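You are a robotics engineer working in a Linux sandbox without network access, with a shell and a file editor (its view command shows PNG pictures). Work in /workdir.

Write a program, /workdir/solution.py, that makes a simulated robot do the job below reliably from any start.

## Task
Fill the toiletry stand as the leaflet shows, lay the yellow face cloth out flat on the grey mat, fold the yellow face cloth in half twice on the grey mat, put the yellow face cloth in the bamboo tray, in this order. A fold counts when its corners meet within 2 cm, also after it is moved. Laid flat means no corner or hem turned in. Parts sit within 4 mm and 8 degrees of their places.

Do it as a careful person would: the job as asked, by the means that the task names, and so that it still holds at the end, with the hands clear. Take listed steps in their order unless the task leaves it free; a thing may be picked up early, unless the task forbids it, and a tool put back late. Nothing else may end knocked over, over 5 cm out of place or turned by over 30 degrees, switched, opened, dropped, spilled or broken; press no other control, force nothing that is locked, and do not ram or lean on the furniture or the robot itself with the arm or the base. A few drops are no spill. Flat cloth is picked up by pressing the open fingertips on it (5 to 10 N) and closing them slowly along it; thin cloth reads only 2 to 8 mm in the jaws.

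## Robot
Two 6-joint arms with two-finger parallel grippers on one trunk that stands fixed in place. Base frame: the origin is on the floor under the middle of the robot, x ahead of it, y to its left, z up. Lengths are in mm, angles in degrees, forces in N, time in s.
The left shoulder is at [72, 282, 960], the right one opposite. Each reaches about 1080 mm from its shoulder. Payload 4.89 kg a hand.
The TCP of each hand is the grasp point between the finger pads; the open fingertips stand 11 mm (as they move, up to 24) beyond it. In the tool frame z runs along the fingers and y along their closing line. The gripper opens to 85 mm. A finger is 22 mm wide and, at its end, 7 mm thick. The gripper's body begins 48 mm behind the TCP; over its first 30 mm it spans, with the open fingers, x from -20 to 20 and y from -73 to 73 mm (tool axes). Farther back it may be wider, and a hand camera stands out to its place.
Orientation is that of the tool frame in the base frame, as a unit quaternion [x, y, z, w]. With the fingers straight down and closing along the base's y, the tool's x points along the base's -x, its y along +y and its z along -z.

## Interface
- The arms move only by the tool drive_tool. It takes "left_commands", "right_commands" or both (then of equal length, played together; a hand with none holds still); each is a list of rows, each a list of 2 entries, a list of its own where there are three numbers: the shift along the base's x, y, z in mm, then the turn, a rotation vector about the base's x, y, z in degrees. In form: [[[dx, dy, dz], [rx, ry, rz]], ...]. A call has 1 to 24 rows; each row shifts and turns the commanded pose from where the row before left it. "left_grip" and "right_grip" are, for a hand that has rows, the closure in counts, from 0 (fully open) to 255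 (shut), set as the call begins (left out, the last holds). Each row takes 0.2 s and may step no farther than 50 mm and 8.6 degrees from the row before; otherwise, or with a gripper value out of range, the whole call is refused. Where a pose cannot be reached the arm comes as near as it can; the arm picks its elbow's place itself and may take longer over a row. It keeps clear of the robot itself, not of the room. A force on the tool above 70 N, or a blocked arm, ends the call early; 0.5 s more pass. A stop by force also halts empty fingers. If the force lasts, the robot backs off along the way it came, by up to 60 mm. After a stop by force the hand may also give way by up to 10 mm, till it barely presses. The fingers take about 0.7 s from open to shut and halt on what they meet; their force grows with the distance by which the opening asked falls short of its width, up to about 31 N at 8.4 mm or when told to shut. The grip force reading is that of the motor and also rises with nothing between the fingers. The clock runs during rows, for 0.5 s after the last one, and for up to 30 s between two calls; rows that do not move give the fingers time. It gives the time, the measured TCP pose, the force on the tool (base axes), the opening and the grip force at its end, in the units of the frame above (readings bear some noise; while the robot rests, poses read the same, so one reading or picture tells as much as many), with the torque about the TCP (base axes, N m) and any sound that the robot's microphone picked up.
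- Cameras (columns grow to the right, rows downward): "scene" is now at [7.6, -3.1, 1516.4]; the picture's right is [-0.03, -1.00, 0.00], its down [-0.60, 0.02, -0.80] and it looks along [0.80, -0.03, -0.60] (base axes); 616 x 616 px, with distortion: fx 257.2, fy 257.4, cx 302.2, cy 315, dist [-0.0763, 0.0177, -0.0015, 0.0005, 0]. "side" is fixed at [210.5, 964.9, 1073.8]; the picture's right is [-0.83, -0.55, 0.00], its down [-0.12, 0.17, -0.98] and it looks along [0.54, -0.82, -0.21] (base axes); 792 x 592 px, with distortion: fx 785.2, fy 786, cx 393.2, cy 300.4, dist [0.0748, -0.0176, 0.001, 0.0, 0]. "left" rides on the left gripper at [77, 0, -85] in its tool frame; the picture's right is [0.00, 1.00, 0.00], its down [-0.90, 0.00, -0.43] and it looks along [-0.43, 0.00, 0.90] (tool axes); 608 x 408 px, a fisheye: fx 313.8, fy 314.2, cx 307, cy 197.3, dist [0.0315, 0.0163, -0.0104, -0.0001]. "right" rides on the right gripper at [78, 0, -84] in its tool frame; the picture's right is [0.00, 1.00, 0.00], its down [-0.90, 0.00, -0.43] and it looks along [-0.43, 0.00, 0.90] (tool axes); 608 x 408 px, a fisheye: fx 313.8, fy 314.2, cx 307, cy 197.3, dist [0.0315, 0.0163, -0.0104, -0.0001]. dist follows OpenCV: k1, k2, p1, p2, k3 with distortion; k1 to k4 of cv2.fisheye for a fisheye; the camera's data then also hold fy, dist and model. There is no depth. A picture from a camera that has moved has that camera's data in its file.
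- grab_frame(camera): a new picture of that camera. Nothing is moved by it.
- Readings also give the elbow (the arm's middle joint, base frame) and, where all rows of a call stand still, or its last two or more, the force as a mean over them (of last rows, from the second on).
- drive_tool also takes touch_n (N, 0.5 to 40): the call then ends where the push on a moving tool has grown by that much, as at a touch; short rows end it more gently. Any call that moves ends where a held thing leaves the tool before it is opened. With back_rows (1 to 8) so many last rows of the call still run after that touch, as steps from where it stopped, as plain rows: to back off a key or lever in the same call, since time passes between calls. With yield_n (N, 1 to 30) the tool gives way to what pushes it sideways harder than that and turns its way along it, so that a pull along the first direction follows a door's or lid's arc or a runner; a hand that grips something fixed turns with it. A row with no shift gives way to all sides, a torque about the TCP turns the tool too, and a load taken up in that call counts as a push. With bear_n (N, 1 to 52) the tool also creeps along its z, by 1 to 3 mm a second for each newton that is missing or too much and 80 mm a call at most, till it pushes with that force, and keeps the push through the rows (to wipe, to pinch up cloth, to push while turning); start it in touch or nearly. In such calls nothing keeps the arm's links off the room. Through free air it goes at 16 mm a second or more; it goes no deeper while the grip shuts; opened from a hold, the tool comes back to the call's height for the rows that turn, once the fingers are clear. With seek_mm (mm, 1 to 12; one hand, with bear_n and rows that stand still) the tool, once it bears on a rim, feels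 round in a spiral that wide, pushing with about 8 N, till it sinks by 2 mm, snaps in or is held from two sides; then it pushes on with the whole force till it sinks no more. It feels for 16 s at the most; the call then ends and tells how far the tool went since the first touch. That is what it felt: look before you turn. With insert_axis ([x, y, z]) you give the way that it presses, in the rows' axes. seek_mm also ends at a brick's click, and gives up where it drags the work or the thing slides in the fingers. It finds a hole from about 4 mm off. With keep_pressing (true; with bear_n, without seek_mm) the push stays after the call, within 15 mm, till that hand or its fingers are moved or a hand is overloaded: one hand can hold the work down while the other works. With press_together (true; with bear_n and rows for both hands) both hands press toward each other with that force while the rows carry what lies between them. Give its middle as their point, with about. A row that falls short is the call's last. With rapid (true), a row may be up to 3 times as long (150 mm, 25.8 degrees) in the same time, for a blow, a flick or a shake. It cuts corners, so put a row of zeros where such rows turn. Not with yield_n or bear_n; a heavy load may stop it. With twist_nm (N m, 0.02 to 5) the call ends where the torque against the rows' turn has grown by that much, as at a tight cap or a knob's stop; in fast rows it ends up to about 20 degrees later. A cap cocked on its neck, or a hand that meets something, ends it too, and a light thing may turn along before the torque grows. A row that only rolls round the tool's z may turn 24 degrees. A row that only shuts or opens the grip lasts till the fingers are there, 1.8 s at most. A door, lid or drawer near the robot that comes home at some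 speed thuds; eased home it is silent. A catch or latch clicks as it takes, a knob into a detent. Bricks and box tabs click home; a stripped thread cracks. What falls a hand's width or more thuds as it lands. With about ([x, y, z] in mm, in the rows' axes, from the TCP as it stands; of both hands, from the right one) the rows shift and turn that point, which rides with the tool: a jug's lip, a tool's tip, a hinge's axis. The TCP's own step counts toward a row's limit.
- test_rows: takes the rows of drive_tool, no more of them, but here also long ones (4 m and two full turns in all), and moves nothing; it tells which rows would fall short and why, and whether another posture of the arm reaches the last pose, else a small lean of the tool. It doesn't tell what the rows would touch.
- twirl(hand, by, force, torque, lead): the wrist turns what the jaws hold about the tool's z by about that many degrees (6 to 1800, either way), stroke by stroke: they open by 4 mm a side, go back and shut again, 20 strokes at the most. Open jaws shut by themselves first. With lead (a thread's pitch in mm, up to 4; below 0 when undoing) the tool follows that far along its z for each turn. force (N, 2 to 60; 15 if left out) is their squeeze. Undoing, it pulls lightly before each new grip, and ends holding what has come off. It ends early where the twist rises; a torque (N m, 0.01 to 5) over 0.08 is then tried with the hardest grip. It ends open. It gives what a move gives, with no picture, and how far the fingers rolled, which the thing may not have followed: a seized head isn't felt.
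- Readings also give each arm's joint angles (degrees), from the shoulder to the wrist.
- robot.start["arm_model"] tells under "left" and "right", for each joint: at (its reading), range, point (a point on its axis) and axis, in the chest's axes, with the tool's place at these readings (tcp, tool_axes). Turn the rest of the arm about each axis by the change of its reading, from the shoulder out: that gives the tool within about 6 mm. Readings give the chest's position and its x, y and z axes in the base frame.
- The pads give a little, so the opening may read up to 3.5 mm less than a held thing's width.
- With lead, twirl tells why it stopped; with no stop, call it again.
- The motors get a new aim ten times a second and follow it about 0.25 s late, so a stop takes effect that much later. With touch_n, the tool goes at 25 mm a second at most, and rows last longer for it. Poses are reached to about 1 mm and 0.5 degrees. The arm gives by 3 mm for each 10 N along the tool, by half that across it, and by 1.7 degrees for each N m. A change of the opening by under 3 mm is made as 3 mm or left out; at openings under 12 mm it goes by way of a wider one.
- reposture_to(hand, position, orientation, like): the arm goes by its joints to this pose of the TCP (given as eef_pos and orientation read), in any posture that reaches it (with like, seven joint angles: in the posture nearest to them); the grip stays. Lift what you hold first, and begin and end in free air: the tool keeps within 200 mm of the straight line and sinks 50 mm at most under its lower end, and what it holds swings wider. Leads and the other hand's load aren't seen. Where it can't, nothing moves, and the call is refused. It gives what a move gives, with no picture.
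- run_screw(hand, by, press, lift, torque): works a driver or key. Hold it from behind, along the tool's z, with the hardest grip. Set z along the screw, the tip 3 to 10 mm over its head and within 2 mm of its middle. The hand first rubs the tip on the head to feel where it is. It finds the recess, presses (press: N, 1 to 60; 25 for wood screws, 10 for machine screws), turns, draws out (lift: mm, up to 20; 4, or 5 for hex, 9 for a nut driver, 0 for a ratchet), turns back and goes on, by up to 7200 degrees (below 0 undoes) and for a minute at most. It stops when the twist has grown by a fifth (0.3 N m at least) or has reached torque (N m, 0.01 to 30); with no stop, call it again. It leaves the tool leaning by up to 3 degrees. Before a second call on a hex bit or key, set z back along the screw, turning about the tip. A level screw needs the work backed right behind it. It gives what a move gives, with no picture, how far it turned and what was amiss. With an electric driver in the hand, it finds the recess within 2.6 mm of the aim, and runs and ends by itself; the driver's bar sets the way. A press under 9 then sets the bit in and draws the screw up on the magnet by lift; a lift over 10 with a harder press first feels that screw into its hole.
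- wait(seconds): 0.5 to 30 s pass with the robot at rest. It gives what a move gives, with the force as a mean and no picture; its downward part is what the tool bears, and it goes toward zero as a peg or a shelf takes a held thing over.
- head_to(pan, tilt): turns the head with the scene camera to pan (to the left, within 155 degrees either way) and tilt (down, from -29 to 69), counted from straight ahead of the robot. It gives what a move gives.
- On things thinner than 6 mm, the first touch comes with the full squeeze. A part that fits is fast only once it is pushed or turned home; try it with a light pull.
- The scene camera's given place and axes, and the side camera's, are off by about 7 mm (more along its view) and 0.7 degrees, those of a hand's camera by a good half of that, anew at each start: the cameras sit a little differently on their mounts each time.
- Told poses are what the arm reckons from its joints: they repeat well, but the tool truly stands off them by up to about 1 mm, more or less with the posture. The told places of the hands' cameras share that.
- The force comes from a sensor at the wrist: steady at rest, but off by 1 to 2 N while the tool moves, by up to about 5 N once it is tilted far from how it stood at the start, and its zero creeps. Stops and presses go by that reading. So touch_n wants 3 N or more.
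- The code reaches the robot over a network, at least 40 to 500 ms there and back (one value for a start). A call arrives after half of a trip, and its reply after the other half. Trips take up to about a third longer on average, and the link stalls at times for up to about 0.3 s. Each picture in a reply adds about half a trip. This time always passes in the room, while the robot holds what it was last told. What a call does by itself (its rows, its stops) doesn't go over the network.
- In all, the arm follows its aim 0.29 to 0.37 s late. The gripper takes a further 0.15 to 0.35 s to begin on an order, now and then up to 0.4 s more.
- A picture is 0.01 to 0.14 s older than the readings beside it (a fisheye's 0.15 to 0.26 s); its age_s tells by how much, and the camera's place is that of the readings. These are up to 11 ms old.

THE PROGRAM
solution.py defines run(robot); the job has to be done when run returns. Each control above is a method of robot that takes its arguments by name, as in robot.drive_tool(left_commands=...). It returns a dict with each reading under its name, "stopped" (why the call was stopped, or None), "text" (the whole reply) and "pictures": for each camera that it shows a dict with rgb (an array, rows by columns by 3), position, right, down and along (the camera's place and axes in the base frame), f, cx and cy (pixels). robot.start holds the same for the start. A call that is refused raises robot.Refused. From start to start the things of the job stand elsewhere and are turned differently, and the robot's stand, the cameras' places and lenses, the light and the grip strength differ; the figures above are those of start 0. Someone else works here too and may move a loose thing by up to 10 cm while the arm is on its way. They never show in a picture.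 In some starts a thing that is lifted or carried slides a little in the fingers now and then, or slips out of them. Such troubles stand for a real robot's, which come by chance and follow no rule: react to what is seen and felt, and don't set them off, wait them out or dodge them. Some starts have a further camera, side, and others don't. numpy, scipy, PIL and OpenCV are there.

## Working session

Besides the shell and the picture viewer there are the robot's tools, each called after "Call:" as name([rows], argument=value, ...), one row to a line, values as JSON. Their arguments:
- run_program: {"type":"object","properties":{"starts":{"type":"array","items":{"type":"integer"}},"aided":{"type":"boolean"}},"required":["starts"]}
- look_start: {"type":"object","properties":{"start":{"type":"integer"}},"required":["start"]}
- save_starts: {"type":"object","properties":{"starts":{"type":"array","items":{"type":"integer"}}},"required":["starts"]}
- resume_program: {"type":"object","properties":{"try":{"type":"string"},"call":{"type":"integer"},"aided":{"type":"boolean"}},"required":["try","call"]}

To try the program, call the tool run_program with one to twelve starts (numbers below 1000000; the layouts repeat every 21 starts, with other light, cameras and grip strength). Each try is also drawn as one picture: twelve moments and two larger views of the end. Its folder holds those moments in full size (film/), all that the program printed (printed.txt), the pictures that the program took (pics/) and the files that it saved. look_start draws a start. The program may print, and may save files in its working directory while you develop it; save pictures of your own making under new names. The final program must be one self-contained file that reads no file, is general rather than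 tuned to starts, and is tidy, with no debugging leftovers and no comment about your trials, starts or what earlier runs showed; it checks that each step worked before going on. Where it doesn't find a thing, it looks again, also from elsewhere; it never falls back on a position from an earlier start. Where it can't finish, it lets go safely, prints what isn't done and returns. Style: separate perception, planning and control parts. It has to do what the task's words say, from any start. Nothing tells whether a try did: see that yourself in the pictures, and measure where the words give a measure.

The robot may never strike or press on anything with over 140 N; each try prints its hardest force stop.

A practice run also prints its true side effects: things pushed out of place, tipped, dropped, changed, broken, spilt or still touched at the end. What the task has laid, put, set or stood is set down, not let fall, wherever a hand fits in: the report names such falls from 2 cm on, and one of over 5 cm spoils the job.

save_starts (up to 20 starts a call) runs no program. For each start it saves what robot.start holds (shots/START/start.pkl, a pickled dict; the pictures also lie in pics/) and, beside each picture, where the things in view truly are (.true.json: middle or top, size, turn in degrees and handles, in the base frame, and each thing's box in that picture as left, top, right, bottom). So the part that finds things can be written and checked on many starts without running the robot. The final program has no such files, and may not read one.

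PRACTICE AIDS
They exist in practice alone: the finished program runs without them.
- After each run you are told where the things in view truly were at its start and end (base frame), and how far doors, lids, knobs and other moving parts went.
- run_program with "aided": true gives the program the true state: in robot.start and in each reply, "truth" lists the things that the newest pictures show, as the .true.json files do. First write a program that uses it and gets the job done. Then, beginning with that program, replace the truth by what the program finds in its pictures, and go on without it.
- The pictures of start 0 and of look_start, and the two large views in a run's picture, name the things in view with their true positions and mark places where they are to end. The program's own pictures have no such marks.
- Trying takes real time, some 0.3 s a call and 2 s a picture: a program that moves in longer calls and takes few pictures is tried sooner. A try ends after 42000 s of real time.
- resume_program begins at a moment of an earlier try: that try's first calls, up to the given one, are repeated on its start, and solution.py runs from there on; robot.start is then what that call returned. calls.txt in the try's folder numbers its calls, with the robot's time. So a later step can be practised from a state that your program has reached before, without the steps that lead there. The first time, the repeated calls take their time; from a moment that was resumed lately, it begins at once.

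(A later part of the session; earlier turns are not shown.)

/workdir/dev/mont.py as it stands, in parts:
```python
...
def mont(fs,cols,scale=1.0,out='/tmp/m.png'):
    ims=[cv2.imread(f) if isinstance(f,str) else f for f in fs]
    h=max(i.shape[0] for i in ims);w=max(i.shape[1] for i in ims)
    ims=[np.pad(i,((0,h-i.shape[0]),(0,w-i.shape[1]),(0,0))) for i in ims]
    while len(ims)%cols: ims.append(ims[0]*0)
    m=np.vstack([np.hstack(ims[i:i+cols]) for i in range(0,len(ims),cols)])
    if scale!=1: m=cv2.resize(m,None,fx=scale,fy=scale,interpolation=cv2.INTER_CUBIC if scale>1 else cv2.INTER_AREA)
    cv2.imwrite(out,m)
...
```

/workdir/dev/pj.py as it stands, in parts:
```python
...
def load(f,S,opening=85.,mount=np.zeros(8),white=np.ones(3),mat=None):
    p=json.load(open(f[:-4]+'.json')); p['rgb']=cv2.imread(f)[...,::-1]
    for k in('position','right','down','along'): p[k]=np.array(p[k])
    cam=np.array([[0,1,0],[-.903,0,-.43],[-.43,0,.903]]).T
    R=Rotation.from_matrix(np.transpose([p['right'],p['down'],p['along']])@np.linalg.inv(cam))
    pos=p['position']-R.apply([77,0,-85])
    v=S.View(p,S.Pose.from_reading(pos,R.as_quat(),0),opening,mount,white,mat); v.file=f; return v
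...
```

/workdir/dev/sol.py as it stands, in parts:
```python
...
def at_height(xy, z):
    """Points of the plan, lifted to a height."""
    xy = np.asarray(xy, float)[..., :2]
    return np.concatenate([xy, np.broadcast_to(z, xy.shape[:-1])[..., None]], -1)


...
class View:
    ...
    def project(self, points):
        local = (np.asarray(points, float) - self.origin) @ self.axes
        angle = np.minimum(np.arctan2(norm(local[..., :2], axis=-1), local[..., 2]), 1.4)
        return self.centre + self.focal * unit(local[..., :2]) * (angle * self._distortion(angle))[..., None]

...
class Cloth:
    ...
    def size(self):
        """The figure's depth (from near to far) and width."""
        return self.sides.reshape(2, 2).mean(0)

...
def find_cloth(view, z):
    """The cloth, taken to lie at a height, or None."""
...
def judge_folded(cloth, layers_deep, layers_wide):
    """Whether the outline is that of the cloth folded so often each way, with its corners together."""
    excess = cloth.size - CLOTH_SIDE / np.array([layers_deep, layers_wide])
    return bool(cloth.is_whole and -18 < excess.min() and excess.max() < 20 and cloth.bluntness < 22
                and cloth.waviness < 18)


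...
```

```bash
cd /workdir/dev; cat src/26_judge.py src/32_plan_cloth.py
```

```text
def judge_flat(cloth, mat):
    """Whether the cloth lies on the mat with no corner or hem turned in."""
    return bool(cloth.is_whole and np.abs(cloth.sides - CLOTH_SIDE - 2).max() < 9 and cloth.bluntness < 9
                and cloth.waviness < 10 and mat.outside_by(cloth.corners).max() < 0)


def judge_folded(cloth, layers_deep, layers_wide):
    """Whether the outline is that of the cloth folded so often each way, with its corners together."""
    excess = cloth.size - CLOTH_SIDE / np.array([layers_deep, layers_wide])
    return bool(cloth.is_whole and -18 < excess.min() and excess.max() < 20 and cloth.bluntness < 22
                and cloth.waviness < 18)


def find_top_edge(view, corner, along, inward, z):
    """The line on which the uppermost layer ends near a corner: the innermost straight step from shade to light."""
    depths, slopes, run = np.arange(-15, 40, 0.5), np.arange(-0.24, 0.25, 0.04), np.arange(15.0, 55.0)
    across = depths[:, None, None] + slopes[:, None] * (run - run.mean())
    probes = at_height(corner + across[..., None] * inward + run[:, None] * along, z)
    tone = np.log(view.sample(view.lightness, probes) + 6)
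    steps = np.percentile(tone[3:] - tone[:-3], 30, axis=2)
    strongest = steps.max(1)
    peaks = np.flatnonzero((strongest > 0.03) & (strongest == maximum_filter1d(strongest, 7)))
    i = peaks[-1] if len(peaks) else strongest.argmax()
    return corner + depths[i:i + 4].mean() * inward + run.mean() * along, unit(along + slopes[steps[i].argmax()] * inward)


def find_layer_ends(view, corner, inward, z):
    """Where layers end at a corner of the folded cloth: first the uppermost layer's corner, then all those
    that stand out of the outline. None if the corner is not there."""
    cloth = find_cloth(view, z)
    if cloth is None or abs(cloth.depth_at(corner)) > 25:
        return None
    sides = heading(bearing(inward) + np.array([-45, 45]))
    top = crossing(find_top_edge(view, corner, *sides, z), find_top_edge(view, corner, *sides[::-1], z))
    near = np.flatnonzero(norm(cloth.outline - corner, axis=1) < 50)
    outermost = near[(cloth.outline[near] @ inward).argmin()]
    return np.vstack([top, cloth.outline[outermost], cloth.outline[np.intersect1d(cloth.bends(5, 140), near)]])


def judge_meeting(ends, allowed_gap):
    """Whether the layers' ends at a corner all lie within a gap of each other."""
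    return ends is not None and bool(norm(ends[:, None] - ends, axis=2).max() <= allowed_gap)


def judge_unmoved(view, cloth):
    """Whether the cloth under the hand still has its outline where it was."""
    outward = -left_of(unit(np.roll(cloth.outline, -8, 0) - np.roll(cloth.outline, 8, 0)))
    inside, outside = (at_height(cloth.outline + way * 12 * outward, cloth.z) for way in (-1, 1))
    near = norm(cloth.outline - view.hand_pose.pos[:2], axis=1) < 90
    visible = near & cloth.seen & (view.sample(view.clear, inside) > 0.9) & (view.sample(view.clear, outside) > 0.9)
    wrong = view.sample(view.yellowness, inside) < view.sample(view.yellowness, outside) + 0.15
    return bool((wrong & visible).sum() < 20 + 0.5 * visible.sum())


# ------------------------------------------------------------------------------------------------------
# Spreading, folding and carrying the cloth
# ------------------------------------------------------------------------------------------------------

SHUT_TIPS = 23.0
FROM_SIDE, FROM_HEM = 16.0, 20.0    # where a corner is pinched
OVERHANG = 36.0                     # how far the folded cloth's corner is pushed over the table's edge


@dataclass(frozen=True)
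class Pinch:
    """Poses just over the cloth for one hand or both and how wide the fingers begin; then the openings by
    which they gather the cloth, and how the hands advance with each of these."""
    poses: dict
    opening: float = 42.0
    gathering: tuple = (16.0,)
    advance: tuple = (0.0, 0.0, 0.0)


@dataclass(frozen=True)
class Surroundings:
    """The mat, the table's edge, and what the hands have to keep clear of."""
    mat: Rect
    edge: Edge
    bodies: list
    boxes: list

    def allows(self, hand, pose, opening):
        fingertips = pose.to_base([[0, side * opening / 2, SHUT_TIPS] for side in (1, -1)])
        return (self.edge.overhang(fingertips).max() < -10 and yaw_is_possible(hand, pose.pos, pose.yaw)
                and wrist_span(hand, pose) <= LONGEST_SPAN + 1
                and all(clearance(pose, share * opening, self.bodies, self.boxes) > 0 for share in (1, 0.5, 0)))


def tips_of(pose):
    return pose.to_base([0, 0, SHUT_TIPS])


def tips_at(hand, xy, z, yaw, lean=(0.0, 0.0)):
    """A pose within reach that has the shut fingertips at a point."""
    tips = at_height(xy, z)
    pose = Pose(tips, yaw, lean)
    pose = within_reach(hand, pose.moved(tips - tips_of(pose)))
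    return pose.moved(tips - tips_of(pose))


def level_pinch(hand, xy, z, yaw):
    """Like tips_at, but it leans sideways first to gain reach, which leaves both fingertips at one height."""
    sideways = heading(yaw) * np.sign(heading(yaw) @ outward_from(hand, xy))
    poses = [tips_at(hand, xy, z, yaw, lean * sideways) for lean in range(0, 19, 2)]
    return min(poses, key=lambda pose: slant_of(pose) + norm(pose.lean) / 10)


def slant_of(pose):
    """By how many degrees the closing line is off the level."""
    return float(np.degrees(np.arcsin(abs(pose.axes[2, 1]))))


def plan_tip_pinch(hand, tip, around, liked_yaw):
    """A pinch at a tip: across one of its hems if it looks like a true corner, else along its middle; or None."""
    grips = [(tip.pos + FROM_HEM * tip.inward, tip.inward)]
    if tip.flaw < 1.1:
        grips = [(tip.apex + FROM_SIDE * along + FROM_HEM * across, across)
                 for along, across in (tip.edges, tip.edges[::-1])]
    poses = [level_pinch(hand, place, around.mat.z + 11, yaw)
             for place, across in grips for yaw in yaws_closing_along(across, liked_yaw)]
    poses = [pose for pose in poses if around.allows(hand, pose, Pinch.opening)]
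    if not poses:
        return None
    return Pinch({hand: min(poses, key=lambda pose: abs(pose.yaw - liked_yaw) + 15 * slant_of(pose))})


def plan_first_tip(cloth, around, shunned):
    """The tip by which the right hand is to lift the cloth, and its pinch; or None."""
    def cost(tip):
        return tip.flaw + norm(tip.pos - around.mat.centre) / 150 + 2 * sum(norm(tip.pos - at) < 55 for at in shunned)

    for tip in sorted(cloth.tips, key=cost):
        pinch = plan_tip_pinch("right", tip, around, 0)
        if pinch:
            return tip, pinch
    return None


def plan_middle_pinch(cloth, around):
    """A pinch of either hand well inside the cloth, to fetch it from where its tips cannot be had; or None."""
    places = sorted((cloth.centre + cloth.outline[::40]) / 2, key=lambda place: norm(place - around.mat.centre))
    for place, yaw in product([cloth.centre] + places, (0, 45, -45, 90)):
        hand = "left" if place[1] > 0 else "right"
        pose = level_pinch(hand, place, around.mat.z + 11, yaw)
        if cloth.depth_at(place) > Pinch.opening / 2 and around.allows(hand, pose, Pinch.opening):
            return Pinch({hand: pose})
    return None


def plan_unfurling(pose, tip, mat, tray):
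    """The right hand's way to let the cloth hang from one tip, and its way to lay it across the mat,
    which ends short of the tray."""
    start, way, top = tips_of(pose)[:2], heading(-105), mat.centre + [-10, 120]
    yaw = pose.yaw + wrap(bearing(way) - bearing(-tip.inward))
    if not yaw_is_possible("right", top, yaw):
        yaw = wrap(yaw, 180)
    hanging = [tips_at("right", start + share * (top - start), mat.z + height, pose.yaw + share * (yaw - pose.yaw))
               for share, height in ((0.05, 240), (0.3, 400), (1, 384))]
    end = 350 - np.clip(20 - tray.outside_by(top + 350 * way), 0, 60)
    laying = [tips_at("right", top + run * way, mat.z + height, yaw) for run, height in ((90, 254), (230, 114), (end, 54))]
    return hanging, laying


def plan_second_tip(cloth, held, around):
    """A pinch of the left hand at the side of a cloth that the right hand holds at one end, or None."""
    if not cloth.tips:
        return None
    tail = max(cloth.tips, key=lambda tip: norm(tip.pos - held))
    sides = [tip for tip in cloth.tips if tip is not tail and 0.7 < norm(tip.pos - held) / CLOTH_SIDE < 1.23]
    for tip in sorted(sides, key=lambda tip: 15 * tip.flaw - abs(cross(unit(tail.pos - held), tip.pos - held))):
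        pinch = plan_tip_pinch("left", tip, around, 150 if tip.pos[0] > around.mat.centre[0] else 0)
        if pinch:
            return pinch
    return None


def plan_hem_pinch(left, right, inward, around):
    """A pinch across a hem by both hands, at the corners that end it; or None."""
    along, poses = unit(left - right), {}
    for hand, corner in (("left", left), ("right", right)):
        place = corner - SIDE[hand] * FROM_SIDE * along + FROM_HEM * inward
        options = [level_pinch(hand, place, around.mat.z + 9, yaw) for yaw in yaws_closing_along(inward, 90)]
        poses[hand] = next((pose for pose in options if around.allows(hand, pose, Pinch.opening)), None)
    return Pinch(poses) if all(poses.values()) else None


def plan_corner_pair(cloth, around, shunned):
    """A pinch at the two tips that most likely are neighbouring corners, or None."""
    options = []
    for pair in combinations(cloth.tips, 2):
        left, right = sorted(pair, key=lambda tip: -tip.pos[1])
        span, skew = norm(left.apex - right.apex), abs(bearing(left.apex - right.apex) - 90)
        inward = left_of(unit(left.apex - right.apex))
        inward *= np.sign(inward @ (left.inward + right.inward))
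        cost = (left.flaw + right.flaw + abs(span - CLOTH_SIDE) / 25 + cloth.bow(left, right) / 15 + 0.5 * inward[0]
                + 1.2 * sum(norm(tip.pos - at) < 55 for tip in pair for at in shunned))
        pinch = cost < 6 and skew < 55 and plan_hem_pinch(left.apex, right.apex, inward, around)
        if pinch:
            options.append((cost + skew / 60 + sum(map(slant_of, pinch.poses.values())) / 15, pinch))
    return min(options, key=lambda option: option[0])[1] if options else None


def plan_close_look(corner, inward, z):
    """A hand's pose that has its camera straight over a corner of the cloth."""
    pose = Pose(at_height(corner, z + 155), bearing(inward), -10 * inward)
    return pose.moved(pose.pos - pose.to_base(CAMERA_PLACE))


def plan_stretching(poses, mat, away):
    """The ways of both hands, as far apart as they are, to let the cloth hang and to lay it on the mat:
    away from the robot, or toward it."""
    left, right = (tips_of(poses[hand])[:2] for hand in HANDS)
    span, turn, start = norm(left - right), wrap(90 - bearing(left - right)), mat.to_local((left + right) / 2)

    def way(stations):
        return {hand: [tips_at(hand, mat.to_base([x, y]) + SIDE[hand] * span / 2 * heading(90 - turn * (1 - share)),
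                               mat.z + height, np.clip(poses[hand].yaw + share * turn, -135, 135))
                       for x, y, height, share in stations] for hand in HANDS}

    if away:
        hanging = [(*start, 90, 0), (*(start + [-120, 0]) / 2, 220, 0.5), (-150, 0, 310, 1), (-202, 0, 294, 1)]
        laying = [(-202, 0, 244, 1), (-132, 0, 224, 1), (48, 0, 64, 1), (98, 0, 21, 1), (113, 0, 16, 1)]
    else:
        hanging = [(*start, 94, 0), (*(start + [-60, 0]) / 2, 214, 0.5), (-80, -30, 344, 1), (105, -45, 344, 1)]
        laying = [(95, -45, 294, 1), (5, -40, 204, 1), (-100, -15, 74, 1), (-130, 0, 28, 1)]
    return way(hanging), way(laying)


def fold_way(hand, pose, goal, z, arc):
    """A hand's way from where it pinched to a goal. The arc gives the share of the way, the fingertips' height
    over z and how far the fingers point back toward the crease."""
    start = tips_of(pose)[:2]
    return [tips_at(hand, start + share * (goal - start), z + height, pose.yaw, lean * unit(start - goal))
            for share, height, lean in arc]


def plan_first_fold(cloth, around):
    """The pinch of the far corners, and both hands' ways that lay them on the near ones; or None.
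    They go a little to the right, since the second fold takes the inner layer farther than the outer one."""
    far_left, near_left, near_right, far_right = cloth.corner_points
    inward = unit(near_left + near_right - far_left - far_right)
    pinch = plan_hem_pinch(far_left, far_right, inward, around)
    if pinch is None:
        return None
    leftward = unit(near_left - near_right)
    goals = {"left": near_left - 59 * inward - (FROM_SIDE + 3) * leftward,
             "right": near_right - 55 * inward + (FROM_SIDE - 9) * leftward}
    arc = ((0.05, 29, 0), (0.2, 69, 0), (0.5, 99, 10), (0.8, 76, 25), (0.95, 44, 30), (1, 26, 30))
    return pinch, {hand: fold_way(hand, pinch.poses[hand], goals[hand], around.mat.z, arc) for hand in HANDS}


def plan_second_fold(cloth, around):
    """The left hand's pinch of both layers at the left end, and its way that lays it on the right end; or None.
    The hand advances as it closes, so that the inner finger stays put and does not drag the upper layer."""
    far_left, near_left, near_right, far_right = cloth.corners
    start, end = 0.65 * near_left + 0.35 * far_left, 0.65 * near_right + 0.35 * far_right
    way = unit(end - start)
    pose = tips_at("left", start + 19 * way, around.mat.z + 11, yaws_closing_along(way, 0)[0], 9 * way)
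    if not around.allows("left", pose, 50):
        return None
    arc = ((0.16, 30, -6), (0.2, 70, 0), (0.5, 105, 10), (0.8, 80, 24), (0.95, 45, 30), (1, 21, 30))
    return (Pinch({"left": pose}, 50, (38.7, 27.3, 16), at_height(7.3 * way, 0)),
            {"left": fold_way("left", pose, end - 38 * way + left_of(way), around.mat.z, arc)})


def plan_push(quarter, around):
    """The right hand's way, with the open fingertips behind the first crease, that pushes and turns the folded
    cloth till its loose corner points over the table's edge. The corners begin with that one.
    The fingers lean over the crease, so that it cannot roll up along them."""
    edge, mat, middle = around.edge, around.mat, quarter.mean(0)
    crease = (quarter[1] + quarter[2]) / 2
    turn = wrap(bearing(edge.inward) - bearing(middle - quarter[0]))
    ahead = bearing(-left_of(quarter[2] - quarter[1]))
    run = min(0.0, edge.overhang(middle) + norm(middle - quarter[0]) - OVERHANG)
    way = heading(np.clip(wrap(ahead + turn * 0.65 - bearing(edge.inward)), -50, 50) + bearing(edge.inward))
    shift = run * way / (way @ edge.inward)
    poses = []
    for share, gap in ((0, 25), (0, 6), (0.25, 6), (0.5, 6), (0.75, 6), (1, 6)):
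        yaw = ahead + share * turn
        pose = tips_at("right", middle + share * shift + (norm(crease - middle) + gap) * heading(yaw), mat.z + 7, yaw,
                       22 * heading(yaw))
        poses.append(pose.moved((SHUT_TIPS - tip_length(FULL_OPENING)) * pose.axes[:, 2]))
    return poses


def plan_edge_grip(quarter, around):
    """The right hand's pose with one finger under the loose corner and one over it; None unless it overhangs enough."""
    corner, inward = quarter[0], unit(quarter[2] - quarter[0])
    overhang = around.edge.overhang(corner)
    if overhang < OVERHANG - 5:
        return None
    place = corner + min(40, overhang + 2) * inward + 5 * left_of(inward)
    return tips_at("right", place, around.mat.z + 6, yaws_closing_along(inward, -90)[0], 60 * inward)


def plan_carry(grip, tray, mat):
    """The right hand's way to lift the folded cloth by a corner, and its way to lay it along the tray's diagonal."""
    start, inward, length = tips_of(grip)[:2], unit(grip.lean), 170.0
    lifting = [tips_at("right", start + run * inward, mat.z + height, grip.yaw, grip.lean)
               for run, height in ((3, 39), (25, 90), (76, 158), (94, length + 55))]
    turn = wrap(tray.yaw + 25 - bearing(inward), 90) + 20
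    inward, floor = heading(bearing(inward) + turn), tray.z - TRAY_HEIGHT + TRAY_FLOOR
    middle = tray.centre + 7 * left_of(inward)
    laying = [tips_at("right", middle + run * inward, floor + height, grip.yaw + turn, lean * inward)
              for run, height, lean in ((65, length + 55, 60), (65, 156, 60), (35, 128, 60), (-7, 82, 60),
                                        (-43, 41, 50), (-55, 24, 40))]
    return {"right": lifting}, {"right": laying}
```

```bash
cd /workdir/dev; cp -r src src_bak8; cat pv.py; cat ed.py; cat build.py; ls ../runs/089_start1084/ | head -80; cat ends.py; cat e080.txt
```

```text
"""pv.py cols scale first pattern... : raw pictures"""
import sys,cv2,glob,pickle
from mont import mont
ims=[]
for pat in sys.argv[4:]:
  for f in sorted(glob.glob('/workdir/runs/'+pat))[int(sys.argv[3]):]:
    d=pickle.load(open(f,'rb')); im=cv2.cvtColor(d['picture']['rgb'],cv2.COLOR_RGB2BGR).copy(); cv2.putText(im,f[14:-4].replace('start',''),(5,20),0,.7,(0,0,255),2); ims.append(im)
mont(ims,int(sys.argv[1]),float(sys.argv[2]))
def sub(f,a,b):
    s=open('/workdir/dev/src/'+f).read(); assert s.count(a)==1,(f,a,s.count(a)); open('/workdir/dev/src/'+f,'w').write(s.replace(a,b))
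def cut(f,a,b,new):
    s=open('/workdir/dev/src/'+f).read(); i=s.index(a); j=s.index(b,i) if b else len(s); open('/workdir/dev/src/'+f,'w').write(s[:i]+new+s[j:])
"""build.py [final | tail.py] : concatenate the sources into solution.py"""
import sys,glob
src=''.join(open(f).read() for f in sorted(glob.glob('/workdir/dev/src/*.py')))
open('/workdir/dev/sol.py','w').write(src)
arg=sys.argv[1] if len(sys.argv)>1 else None
if arg=='lib': sys.exit()
if arg!='final':
    if arg: src+='\n\n'+open(arg).read()
    src+="\n\nimport sys; sys.path.insert(0, '/workdir/dev')\nimport spy\nrun = spy.wrap(run, globals())\n"
open('/workdir/solution.py','w').write(src)
calls.txt
film
film.png
log.txt
pics
printed.txt
solution.py
v003__locate_mat.pkl
v005__look_round_mat.pkl
v007__look_round_mat.pkl
v009__look_round_mat.pkl
v011__look_round_mat.pkl
v013__look_round_mat.pkl
v015__look_round_mat.pkl
v019__look_round_mat.pkl
v021__look_round_mat.pkl
v023__look_round_mat.pkl
v025__look_round_mat.pkl
v027__look_round_mat.pkl
v029__look_round_mat.pkl
v033_search.pkl
v035_search.pkl
v037_search.pkl
v039_inspect.pkl
v041_take.pkl
v045_move_and_watch.pkl
v047_move_and_watch.pkl
v049_move_and_watch.pkl
v051_move_and_watch.pkl
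v059_is_seated.pkl
v061_inspect.pkl
v063_take.pkl
v067_move_and_watch.pkl
v069_move_and_watch.pkl
v071_move_and_watch.pkl
v073_move_and_watch.pkl
v080_is_seated.pkl
v082_inspect.pkl
v084_take.pkl
v088_move_and_watch.pkl
v090_move_and_watch.pkl
v092_move_and_watch.pkl
v094_move_and_watch.pkl
v101_is_seated.pkl
v103_inspect.pkl
v105_take.pkl
v109_move_and_watch.pkl
v111_move_and_watch.pkl
v113_move_and_watch.pkl
v115_move_and_watch.pkl
v122_is_seated.pkl
v124_inspect.pkl
v126_search.pkl
v128_search.pkl
v130_search.pkl
v132_search.pkl
v134_search.pkl
v136_search.pkl
v138_inspect.pkl
v140_search.pkl
v142_search.pkl
v144_search.pkl
v146_search.pkl
v148_search.pkl
v150_search.pkl
v152_inspect.pkl
v154_search.pkl
v156_search.pkl
v158_inspect.pkl
v160_take.pkl
v164_move_and_watch.pkl
v166_move_and_watch.pkl
v168_move_and_watch.pkl
v170_move_and_watch.pkl
v177_is_seated.pkl
v179_inspect.pkl
v181_take.pkl
v185_move_and_watch.pkl
v187_move_and_watch.pkl
v189_move_and_watch.pkl
"""ends.py file : lines of start, tray yaw, 12 numbers"""
import sys,numpy as np
M=[]
for l in open(sys.argv[1]):
    v=np.array(l.split(),float); c=v[2:].reshape(4,3); c=c[np.argsort(c[:,2])]; a=np.radians(v[1]+90)
    o=c[1:]-c[0]; o[:,:2]=o[:,:2]@np.array([[np.cos(a),-np.sin(a)],[np.sin(a),np.cos(a)]]); D=c[:,None]-c; M.append(o)
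    print(int(v[0]),'xy %.1f 3d %.1f'%(np.linalg.norm(D[...,:2],axis=2).max(),np.linalg.norm(D,axis=2).max()),o.round().astype(int).tolist())
print('mean',np.mean(M,0).round(1).tolist(),'sd',np.std(M,0).round(1).tolist())
112 -87 645 -430 760 650 -420 755 648 -421 749 642 -413 771
113 -88 652 -400 775 648 -410 760 652 -410 755 646 -397 750
115 -94 635 -315 759 640 -307 771 637 -314 749 639 -319 755
116 -99 629 -391 766 628 -405 760 631 -406 754 630 -393 749
117 -93 656 -410 771 654 -408 750 657 -421 754 656 -420 760
118 -88 647 -317 769 647 -330 760 647 -328 754 642 -315 750
119 -83 651 -529 769 652 -541 760 656 -543 754 652 -527 749
120 -81 711 -427 768 712 -440 759 712 -438 754 707 -427 749
121 -99 643 -406 762 643 -407 756 645 -404 750 642 -391 769
122 -89 661 -314 769 660 -326 761 660 -324 755 659 -311 749
123 -94 655 -385 777 652 -397 760 653 -394 754 648 -382 750
```

```bash
cd /workdir/dev; python3 ends.py e080.txt; cat spy.py; cat ../runs/089_start1084/printed.txt | tail; ls ../runs/089_start1084/ | tail -70 | tr '\n' ' '
```

```text
112 xy 17.3 3d 24.2 [[2, 1, 6], [-3, -9, 11], [-6, 8, 22]]
113 xy 14.3 3d 25.9 [[6, -13, 5], [2, -13, 10], [6, -3, 25]]
115 xy 12.0 3d 23.3 [[2, -5, 6], [-2, -1, 10], [3, 7, 22]]
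116 xy 15.1 3d 19.3 [[3, -13, 5], [0, -12, 11], [-1, 2, 17]]
117 xy 13.3 3d 21.2 [[4, -13, 4], [3, -12, 10], [2, -2, 21]]
118 xy 15.8 3d 19.7 [[5, -13, 4], [4, -15, 10], [5, -2, 19]]
119 xy 16.5 3d 21.1 [[2, -16, 5], [-2, -14, 11], [-1, -2, 20]]
120 xy 13.9 3d 19.4 [[3, -12, 5], [3, -14, 10], [4, -1, 19]]
121 xy 16.0 3d 23.2 [[-2, -3, 6], [-2, -2, 12], [-5, 12, 19]]
122 xy 15.0 3d 20.3 [[1, -13, 6], [1, -15, 12], [2, -3, 20]]
123 xy 15.5 3d 28.1 [[6, -12, 4], [5, -15, 10], [7, -3, 27]]
mean [[2.9, -10.2, 5.1], [0.8, -11.1, 10.6], [1.4, 1.3, 21.0]] sd [[2.0, 5.1, 0.8], [2.7, 4.7, 0.8], [4.0, 5.2, 2.8]]
"""Development only: logs calls, saves views with the truth."""
import sys,pickle,time,functools,traceback,os
import numpy as np
np.set_printoptions(precision=1,suppress=True,linewidth=200)
CUR=None
def where(skip=('_drive','drive_tool','grab_frame','move','go','look','set_opening','bear','traced','align','call','travel','view_from','move_held')):
    f=sys._getframe(2)
    while f and (f.f_code.co_name in skip or f.f_code.co_name.startswith('<')): f=f.f_back
    return f.f_code.co_name.replace('ends_at','gap_at') if f else '?'
class Spy:
    def __init__(s,robot,G):
        s.r=robot; s.G=G; s.start=robot.start; s.Refused=robot.Refused; s.n=0; s.state=robot.start; s.truth={}; s.note(robot.start); s.arms=None
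    def note(s,o):
        for t in o.get('truth') or []:
            if 'centre' in t or t['name']=='grey mat':
                old=s.truth.get(t['name']); s.truth[t['name']]=t
                if old and 'centre' in t and 'cloth' not in t['name'] and (np.linalg.norm(np.array(old['centre'])-t['centre'])>2.5 or abs(old.get('tilt',0)-t.get('tilt',0))>2):
                    print('      T',t['name'],t['centre'],'tilt',t.get('tilt'))
                if 'cloth' in t['name'] and (not old or np.abs(np.array(old['own_corners'])-t['own_corners']).max()>1.5):
                    print('      C',np.array(t['own_corners']).astype(int).tolist(),t['lies_open'],int(t['top_z']))
    def call(s,name,kw):
        t=time.time(); o=getattr(s.r,name)(**kw); s.n+=1; s.state=o
        txt=f"[{s.n}] {where()} t={o['t']:.0f}"
        for h in ('left','right'):
            if h+'_commands' in kw or kw.get('hand')==h:
                P=s.G['Pose'].from_reading(o[h+'_eef_pos'],o[h+'_orientation'],0)
                txt+=f" {h[0].upper()}{P.pos} y{P.yaw:.0f} l{P.lean.round().astype(int)} F{np.array(o[h+'_ft_force']).round().astype(int)} w{o[h+'_grip_width']} g{o[h+'_gripper_force']:.0f}"
        txt+=''.join(f' {k}={v}' for k,v in kw.items() if 'commands' not in k and 'grip' not in k)
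        if o.get('stopped'): txt+=' STOP '+o['stopped'].replace('stopped in ','').replace('the force on the tool changed by as much as was asked','touch').split(';')[0][:90]
        if o.get('sound'): txt+=' SOUND '+str(o['sound'])[:60]
        if 'seek_mm' in kw or os.environ.get('FULL'): txt+=' TEXT '+o['text'][:300].replace('\n',' | ')
        print(txt); s.note(o); return o
    def drive_tool(s,**kw): return s.call('drive_tool',kw)
    def wait(s,**kw): return s.call('wait',kw)
    def reposture_to(s,**kw): return s.call('reposture_to',kw)
    def test_rows(s,**kw): s.n+=1; return s.r.test_rows(**kw)
    def grab_frame(s,camera):
        o=s.r.grab_frame(camera=camera); s.n+=1; w=where(); s.note(o)
        if camera in('left','right'):
            d=dict(picture=o['pictures'][camera],hand=camera,pos=s.state[camera+'_eef_pos'],quat=s.state[camera+'_orientation'],opening=s.state[camera+'_grip_width'],truth=o.get('truth'),known=dict(s.truth))
            if s.arms: d.update(mount=s.arms.mount[camera],white=s.arms.white[camera],mat=s.arms.mat and (s.arms.mat.centre,s.arms.mat.yaw,s.arms.mat.size,s.arms.mat.z))
            pickle.dump(d,open(f'v{s.n:03d}_{w}.pkl','wb'))
        print(f'[{s.n}] look {camera} {w}')
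        return o
def short(v):
    if isinstance(v,np.ndarray): return str(v) if v.size<13 else f'<{v.shape}>'
    if isinstance(v,(float,np.floating)): return f'{v:.2f}'
    if isinstance(v,(list,tuple)): return '('+', '.join(short(x) for x in v[:8])+')'
    if isinstance(v,dict): return '{'+', '.join(f'{short(k)}:{short(x)}' for k,x in v.items())+'}'
    n=type(v).__name__
    if n=='Pose': return f'Pose({v.pos} y{v.yaw:.0f} l{v.lean.round()})'
    if n=='Part': return v.name
    if n=='Tip': return f'Tip({v.pos} a{v.angle:.0f} f{v.flaw:.1f})'
    if n=='Cloth': return f'Cloth({v.size} b{v.bluntness:.1f} w{v.waviness:.1f} whole={v.is_whole} {v.corners.round().astype(int).tolist()})' if v.bluntness<30 else f'Cloth(at {v.centre} whole={v.is_whole})'
    if hasattr(v,'__dataclass_fields__'): return n+'('+', '.join(short(getattr(v,k)) for k in v.__dataclass_fields__)+')'
    return str(v)
def wrap(run,G):
    def wrapped(robot):
        global CUR
        out=sys.stdout; sys.stdout=open('log.txt','w',buffering=1)
        CUR=s=Spy(robot,G)
        init=G['Arms'].__init__
        def init2(a,*x,**k): init(a,*x,**k); s.arms=a
        G['Arms'].__init__=init2
        def trace(f,name):
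            @functools.wraps(f)
            def traced(*a,**k):
                t=time.process_time(); r=f(*a,**k); dt=time.process_time()-t
                if name=='find_layer_ends': print('   > find_corner_gap %.2f'%(np.inf if r is None else np.linalg.norm(r[:,None]-r,axis=2).max()))
                print(f'   > {name} {short(r)[:330]}'+(f' ({dt:.1f}s)' if dt>.5 else '')); return r
            return traced
        for name,f in list(G.items()):
            if callable(f) and name.startswith(('find_','plan_','calibrate','fit_stand','judge_')) and name not in('find_part','plan_tip_pinch','plan_transfer','plan_first_tip'): G[name]=trace(f,name)
        try: run(s)
        except BaseException: traceback.print_exc(file=sys.stdout); print('CRASH',file=out)
        print('END'); sys.stdout=out
    return wrapped
def load(f,S):
    d=pickle.load(open(f,'rb'))
    v=S.View(d['picture'],S.Pose.from_reading(d['pos'],d['quat'],0),d['opening'],np.r_[d.get('mount',np.zeros(6)),0,0][:8],d.get('white',np.ones(3)),S.Rect(*d['mat']) if d.get('mat') else S.Rect(np.array(d['known']['grey mat']['top'][:2]),0.,np.array([348.,358.]),743.) if 'grey mat' in d['known'] else None)
    v.truth={t['name']:t for t in d['truth'] or [] if 'centre' in t or t['name']=='grey mat'}; v.known=d['known']; v.hand=d['hand']; v.file=f
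    return v
def variant():
    import fcntl
    with open('/workdir/dev/queue.txt','r+') as f:
        fcntl.flock(f,fcntl.LOCK_EX); L=f.read().splitlines(); f.seek(0); f.truncate(); f.write('\n'.join(L[1:]))
    v=eval('dict('+L[0]+')'); print('VARIANT',v); return v
def resumed(G,robot,run):
    """a ClothJob with the calibration of an earlier run"""
    import glob
    D=[pickle.load(open(f,'rb')) for f in sorted(glob.glob(f'/workdir/runs/{run}/v*.pkl'))[13:]]
    arms=G['Arms'](robot)
    for d in D: arms.mount[d['hand']]=d['mount']; arms.white[d['hand']]=d['white']
    K=D[-1]['known']; Rect=G['Rect']; p=G['Workplace'].__new__(G['Workplace']); p.arms=arms; p.table_z=740.
    p.mat=Rect(np.array(K['grey mat']['top'][:2]),0.,np.array([348.,358.]),743.)
    arms.mat=p.mat; p.edge=G['Edge'](p.mat.centre-[205,0],np.array([1.,0]))
    t=K['toiletry stand']; st=Rect(np.array(t['centre'][:2]),t['yaw']+90,G['STAND_SIZE'],762.)
    j=G['ClothJob'](p,[G['seated'](q,st) for q in G['LEAFLET_ORDER']],st)
    t=K['bamboo tray']; j.tray=Rect(np.array(t['centre'][:2]),t['yaw']+90,G['TRAY_SIZE'],766.)
    return j
v499_pinch.pkl v509_unfurl.pkl v511_pinch.pkl v524_locate_cloth.pkl v526_pinch.pkl v537_locate_cloth.pkl v539_pinch.pkl v550_locate_cloth.pkl v552_pinch.pkl v564_locate_cloth.pkl v567_pinch.pkl v578_unfurl.pkl v580_pinch.pkl v591_locate_cloth.pkl v593_locate_cloth.pkl v596_pinch.pkl v606_unfurl.pkl v608_pinch.pkl v619_locate_cloth.pkl v621_pinch.pkl v633_locate_cloth.pkl v635_pinch.pkl v646_locate_cloth.pkl v648_gap_at.pkl v650_gap_at.pkl v653_pinch.pkl v666_locate_cloth.pkl v668_gap_at.pkl v674_locate_tray.pkl v676_pick_folded.pkl v678_locate_cloth.pkl v680_locate_cloth.pkl v682_pinch.pkl v691_unfurl.pkl v700_locate_cloth.pkl v703_pinch.pkl v712_locate_cloth.pkl v715_pinch.pkl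 v724_locate_cloth.pkl v727_pinch.pkl v736_unfurl.pkl v745_locate_cloth.pkl v748_pinch.pkl v757_unfurl.pkl v759_pinch.pkl v770_locate_cloth.pkl v772_pinch.pkl v784_locate_cloth.pkl v786_pinch.pkl v798_locate_cloth.pkl v800_pinch.pkl v813_locate_cloth.pkl v816_pinch.pkl v827_unfurl.pkl v829_pinch.pkl v841_locate_cloth.pkl v843_pinch.pkl v855_locate_cloth.pkl v857_pinch.pkl v868_locate_cloth.pkl v870_gap_at.pkl v872_gap_at.pkl v875_pinch.pkl v888_locate_cloth.pkl v890_gap_at.pkl v896_locate_tray.pkl v898_pick_folded.pkl v910_locate_tray.pkl v912_take_to_tray.pkl v914_gap_at.pkl 
```

```bash
cd /workdir/dev; cat stages.py; python3 stages.py 089 | tail -60
```

```text
"""stages.py run : true corner offsets (cloth frame) and perceived sizes after each stage"""
import sys,glob,numpy as np,re,ast
M={}
for r in sys.argv[1:]:
  for d in sorted(glob.glob('/workdir/runs/%03d_*'%int(r))):
    L=open(d+'/log.txt').read().splitlines(); out=[]; c=None; last=None; order=None; stage='fold2'
    for i,l in enumerate(L):
        if l.startswith('      C'): c=np.array(eval(l[8:l.rindex(']')+1]))
        if '> plan_second_fold' in l: order=None; stage='fold2'
        if '> plan_push' in l or '> plan_slide' in l: stage='push'
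        if '> plan_carry' in l: stage='tray'
        if '> find_cloth Cloth([' in l: last=(re.sub(r'\s+',' ',l[l.index('(')+1:l.index(' whole')]),c,np.array(ast.literal_eval(l[l.index('[['):l.rindex(']]')+2]),float))
        m=re.search(r'> (judge_folded|judge_flat) (\w+)',l)
        if m and last and (m[2]=='True' or m[1]=='judge_folded'):
            s,q,K=last; last=None
            if m[1]=='judge_flat': out.append(f'flat {s} z{(q[:,2]-746).tolist()}')
            elif np.ptp(q[:,:2],axis=0).max()>150:
                P=q[np.argsort(-q[:,1])]; o=[np.diff(p[np.argsort(p[:,2])],axis=0)[0].tolist() for p in (P[:2],P[2:])]; out.append(f'half {m[2][0]} {s} {o}'); M.setdefault('half',[]).append(o)
            else:
                if order is None: order=np.argsort(q[:,2])
                b=q[order].astype(float); D=q[:,None]-q[None]; K=np.roll(K,-np.linalg.norm(K-q[:,:2].mean(0),axis=1).argmin(),0); u=K[2]-K[0]; a=np.arctan2(u[1],u[0])-np.pi/4
                o=b[1:]-b[0]; o[:,:2]=o[:,:2]@np.array([[np.cos(a),-np.sin(a)],[np.sin(a),np.cos(a)]]); xy=np.linalg.norm(D[...,:2],axis=2).max()
                out.append(f'{stage:5s} {m[2][0]} {s} {o.round().astype(int).tolist()} xy{xy:.0f}')
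                if xy<35: M.setdefault(stage,[]).append(o)
    if out: print(d[14:]); print('\n'.join('  '+o.replace(', ',',') for o in out))
for k,v in M.items(): print(k,len(v),'mean',np.mean(v,0).round(1).tolist(),'sd',np.std(v,0).round(1).tolist())
  flat [280. 283.2] b3.3 w4.0 z[0,1,3,0]
  half T [142.4 291.9] b7.0 w6.8 [[-8,-11,12],[4,-8,9]]
  fold2 T [142.3 142.8] b3.1 w4.2 [[4,-9,6],[-4,-9,10],[2,-1,24]] xy10
  push  F [125.7 126.7] b12.0 w42.5 [[2,-10,12],[-6,-10,15],[-2,-2,30]] xy12
  flat [281.7 285.7] b4.8 w5.4 z[7,1,0,1]
  half T [140.4 288.6] b4.7 w6.9 [[-3,-7,6],[4,-6,11]]
  fold2 T [146.7 136.5] b5.2 w5.8 [[3,-6,6],[5,-8,12],[6,2,18]] xy10
  push  T [137.1 139.4] b8.9 w10.3 [[1,-8,13],[2,-11,19],[3,1,26]] xy11
  tray  T [157.6 131.7] b6.0 w11.9 [[3,-8,6],[8,-8,11],[3,3,18]] xy12
089_start1098
  flat [281.1 288.6] b5.8 w4.2 z[0,8,0,0]
  half T [141.7 286.8] b5.0 w6.5 [[-2,-3,6],[-2,3,9]]
  fold2 T [142.7 144. ] b4.7 w3.9 [[-2,2,6],[2,-4,12],[3,7,18]] xy11
  push  F [131.8 120.8] b6.0 w35.5 [[-4,3,5],[-11,1,11],[-14,14,16]] xy20
  flat [284.6 285.7] b5.9 w5.7 z[3,0,0,11]
  half T [141.4 292.5] b5.6 w6.2 [[-5,-12,9],[3,-9,12]]
  fold2 T [144. 146.3] b5.8 w4.8 [[1,-10,6],[-3,-10,11],[-2,-1,24]] xy10
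  push  T [139.9 145.6] b2.7 w5.7 [[0,-11,5],[-4,-11,9],[-5,-2,28]] xy11
  tray  T [148.3 146.9] b8.9 w6.9 [[5,-10,5],[-2,-8,9],[-2,4,22]] xy16
089_start1103
  flat [287.9 284.8] b5.7 w5.4 z[13,11,0,8]
  half T [139.3 288.6] b4.1 w6.4 [[1,-4,5],[0,-1,6]]
  fold2 T [143.6 143.2] b5.0 w7.4 [[0,0,6],[-3,8,15],[3,-5,15]] xy14
  push  T [138.3 143. ] b4.5 w7.5 [[0,-1,7],[-6,7,21],[-2,-8,17]] xy16
  tray  T [145.6 139.2] b6.7 w10.0 [[0,1,6],[-7,16,16],[-2,-2,15]] xy19
  flat [282. 285.8] b5.8 w4.5 z[0,14,0,0]
  half T [140.5 290.6] b9.8 w7.3 [[-5,-6,2],[7,-7,12]]
  fold2 T [141.9 147.2] b5.2 w3.8 [[6,-4,7],[-1,-7,13],[-1,4,18]] xy11
  push  T [136. 143.9] b4.0 w6.8 [[5,-4,8],[-3,-7,13],[-7,8,17]] xy16
  tray  T [146.2 141.3] b6.7 w9.1 [[8,0,8],[-1,-3,14],[-5,16,15]] xy20
  flat [280.9 285.1] b5.1 w4.4 z[0,11,0,0]
  half T [140.7 290.9] b6.5 w6.8 [[-6,-7,2],[3,-8,11]]
  fold2 T [143.1 145.3] b4.3 w3.8 [[2,-9,5],[0,-9,11],[0,0,17]] xy9
  push  T [133.6 144.7] b5.2 w5.1 [[-1,-10,10],[-3,-11,16],[-6,1,23]] xy13
  tray  T [151. 141.3] b11.1 w8.2 [[8,-10,6],[7,-8,12],[3,8,16]] xy18
  flat [281.6 286. ] b4.9 w3.3 z[0,1,0,0]
  half T [140.3 287.3] b3.6 w6.7 [[-5,-10,11],[1,-7,9]]
  fold2 T [141.1 143.1] b4.2 w5.6 [[1,-8,5],[0,-5,11],[2,2,18]] xy10
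  push  T [139. 142.2] b3.1 w4.2 [[-2,-10,10],[-4,-9,20],[-4,-3,31]] xy11
  tray  T [150.2 143.1] b7.0 w9.9 [[3,-14,5],[2,-10,11],[1,-1,21]] xy14
089_start1133
  flat [282.8 286.9] b3.1 w5.0 z[0,0,0,0]
  half T [141. 288.7] b3.1 w7.3 [[-1,-6,14],[-1,-4,9]]
  fold2 T [144.8 147.1] b5.8 w3.8 [[-1,-4,6],[1,-8,11],[3,5,18]] xy13
  push  T [140.7 144.2] b4.8 w5.1 [[-4,-5,9],[-2,-10,16],[-3,4,26]] xy14
  tray  T [148.9 145.2] b7.1 w4.7 [[2,-7,6],[4,-11,13],[2,6,26]] xy17
  flat [283.7 286.4] b4.4 w4.0 z[0,3,3,0]
  half T [142.4 288.9] b4.7 w7.1 [[-7,-8,12],[1,-5,5]]
  fold2 T [140.7 143.9] b3.9 w3.0 [[1,-6,5],[0,-11,10],[4,2,24]] xy14
  push  T [143.1 147.9] b4.8 w3.2 [[0,-7,4],[-2,-10,8],[-2,1,25]] xy12
  tray  T [146.7 145.3] b6.8 w6.3 [[5,-7,5],[3,-11,10],[2,4,26]] xy15
  flat [286.3 286.8] b4.5 w5.5 z[0,2,5,5]
  half T [140.4 287.7] b5.5 w5.7 [[2,-10,18],[4,-4,4]]
  fold2 T [144.4 145.7] b6.0 w4.1 [[3,-4,4],[4,-7,9],[2,4,19]] xy11
  push  T [142.7 145.7] b6.3 w4.9 [[3,-4,4],[2,-7,10],[-2,2,24]] xy10
  tray  T [151.2 148. ] b7.7 w5.5 [[5,-8,3],[5,-10,9],[-1,5,19]] xy16
half 36 mean [[-1.2, -7.6, 10.1], [4.6, -3.3, 8.6]] sd [[11.4, 3.7, 5.4], [10.9, 5.8, 3.2]]
fold2 27 mean [[0.9, -4.5, 5.6], [-0.2, -8.3, 10.9], [1.3, 1.4, 20.4]] sd [[2.6, 3.8, 1.0], [2.9, 4.5, 1.9], [2.9, 3.7, 3.5]]
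push 25 mean [[-0.7, -5.6, 7.7], [-3.1, -9.2, 13.0], [-4.9, 0.7, 25.0]] sd [[3.1, 4.4, 3.3], [3.6, 5.0, 4.2], [3.8, 5.1, 6.1]]
tray 23 mean [[3.1, -5.9, 5.4], [1.5, -7.6, 11.3], [-1.5, 5.6, 20.1]] sd [[3.5, 4.4, 1.6], [3.8, 5.8, 2.1], [4.1, 4.2, 3.9]]
```

```bash
cd /workdir/dev; python3 - <<'E'
import pickle,glob
for f in ['v914_gap_at','v888_locate_cloth','v868_locate_cloth','v855_locate_cloth']:
    d=pickle.load(open(f'/workdir/runs/089_start1084/{f}.pkl','rb'))
    print([t for t in d['truth'] if 'cloth' in t['name']])
E
python3 pv.py 3 1.0 0 089_start1084/v398* 089_start1084/v475* 089_start1084/v676*; cat mont.py
```

```text
[{'name': 'yellow face cloth', 'centre': [712.0, -256.0, 758.0], 'corners': [[643.0, -183.0, 760.0], [646.0, -330.0, 757.0], [784.0, -319.0, 749.0], [785.0, -186.0, 763.0]], 'top_z': 779.0, 'own_corners': [[647.0, -319.0, 769.0], [644.0, -322.0, 751.0], [646.0, -330.0, 757.0], [651.0, -330.0, 762.0]], 'lies_open': 0.26}]
[{'name': 'yellow face cloth', 'centre': [726.0, -30.0, 755.0], 'corners': [[654.0, 45.0, 756.0], [662.0, -102.0, 752.0], [804.0, -90.0, 765.0], [796.0, 45.0, 757.0]], 'top_z': 774.0, 'own_corners': [[665.0, -94.0, 764.0], [659.0, -96.0, 746.0], [662.0, -102.0, 752.0], [664.0, -104.0, 758.0]], 'lies_open': 0.28}]
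[{'name': 'yellow face cloth', 'centre': [726.0, 47.0, 749.0], 'corners': [[662.0, 191.0, 750.0], [663.0, -102.0, 757.0], [803.0, -91.0, 746.0], [802.0, 189.0, 753.0]], 'top_z': 758.0, 'own_corners': [[662.0, 191.0, 750.0], [659.0, -96.0, 746.0], [663.0, -102.0, 757.0], [659.0, 184.0, 756.0]], 'lies_open': 0.52}]
[{'name': 'yellow face cloth', 'centre': [787.0, 48.0, 746.0], 'corners': [[647.0, 187.0, 753.0], [646.0, -98.0, 747.0], [924.0, -94.0, 746.0], [930.0, 187.0, 747.0]], 'top_z': 758.0, 'own_corners': [[647.0, 187.0, 753.0], [646.0, -98.0, 747.0], [924.0, -94.0, 746.0], [930.0, 187.0, 747.0]], 'lies_open': 0.99}]
import sys,cv2,numpy as np
def mont(fs,cols,scale=1.0,out='/tmp/m.png'):
    ims=[cv2.imread(f) if isinstance(f,str) else f for f in fs]
    h=max(i.shape[0] for i in ims);w=max(i.shape[1] for i in ims)
    ims=[np.pad(i,((0,h-i.shape[0]),(0,w-i.shape[1]),(0,0))) for i in ims]
    while len(ims)%cols: ims.append(ims[0]*0)
    m=np.vstack([np.hstack(ims[i:i+cols]) for i in range(0,len(ims),cols)])
    if scale!=1: m=cv2.resize(m,None,fx=scale,fy=scale,interpolation=cv2.INTER_CUBIC if scale>1 else cv2.INTER_AREA)
    cv2.imwrite(out,m)
if __name__=='__main__':
    mont(sys.argv[3:],int(sys.argv[1]),float(sys.argv[2]))
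```

View /tmp/m.png

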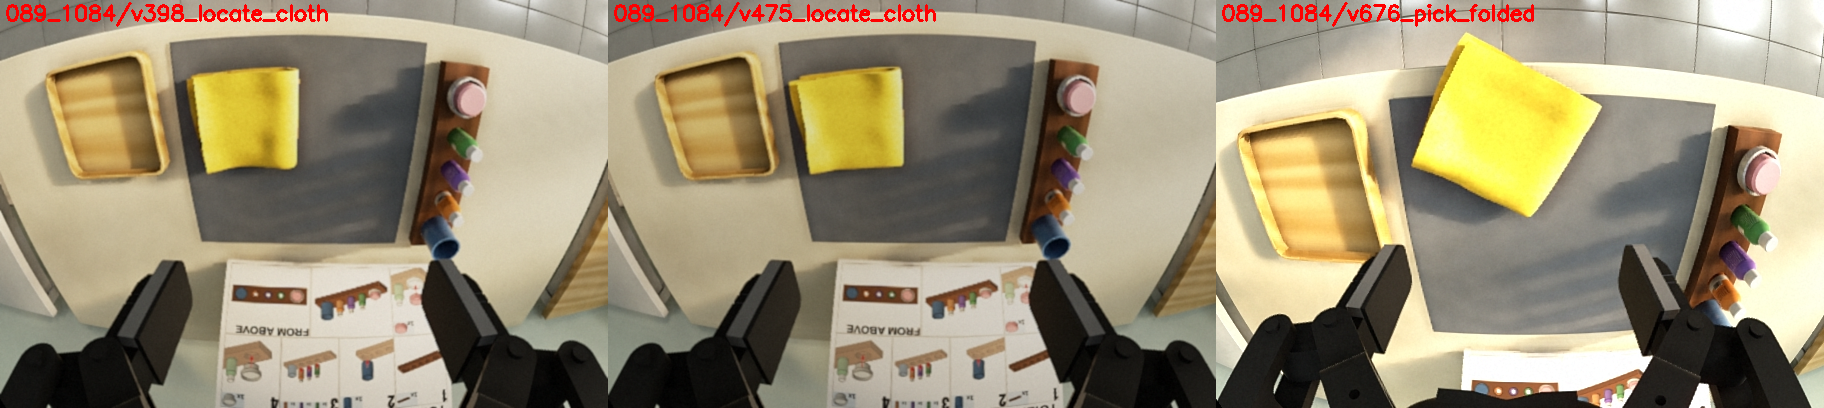

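```bash
cd /workdir/dev; python3 build.py lib; cat > ym.py <<'E'
import sys,glob,cv2,numpy as np,spy,sol as S
from mont import mont
ims=[]
for pat in sys.argv[1:]:
  for f in sorted(glob.glob('/workdir/runs/'+pat)):
    v=spy.load(f,S); im=cv2.cvtColor(v.picture['rgb'],cv2.COLOR_RGB2BGR).copy()
    c=S.find_cloth(v,758.)
    y=np.clip(v.yellowness*255,0,255).astype(np.uint8); y=cv2.cvtColor(y,cv2.COLOR_GRAY2BGR)
    if c:
        p=v.project(S.at_height(c.outline,758.)); cx,cy=p.mean(0).astype(int)
        for q in p.round().astype(int): im[np.clip(q[1],0,407),np.clip(q[0],0,607)]=(255,0,0)
        print(f[14:],c.size.round(1),round(c.bluntness,1),round(c.waviness,1),S.judge_folded(c,2,2))
        sl=np.s_[max(cy-110,0):max(cy-110,0)+220,max(cx-130,0):max(cx-130,0)+260]
        ims+= [im[sl],y[sl]]
mont(ims,min(6,len(ims)),1.3)
E
python3 ym.py '089_start1084/v398*' '089_start1084/v475*' '089_start1084/v676*'; grep -n "judge_folded False" -B3 ../runs/089_*/log.txt | grep "look" | head -30
```

```text
089_start1084/v398_locate_cloth.pkl [ 81.4 155.3] 4.8 63.8 False
089_start1084/v475_locate_cloth.pkl [ 77.4 140.3] 7.8 67.7 False
089_start1084/v676_pick_folded.pkl [129.  122.6] 11.0 41.9 False
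../runs/089_start1084/log.txt-742-[398] look left locate_cloth
../runs/089_start1084/log.txt-901-[475] look left locate_cloth
../runs/089_start1084/log.txt-1307-[676] look right pick_folded
../runs/089_start1098/log.txt-494-[263] look right pick_folded
```

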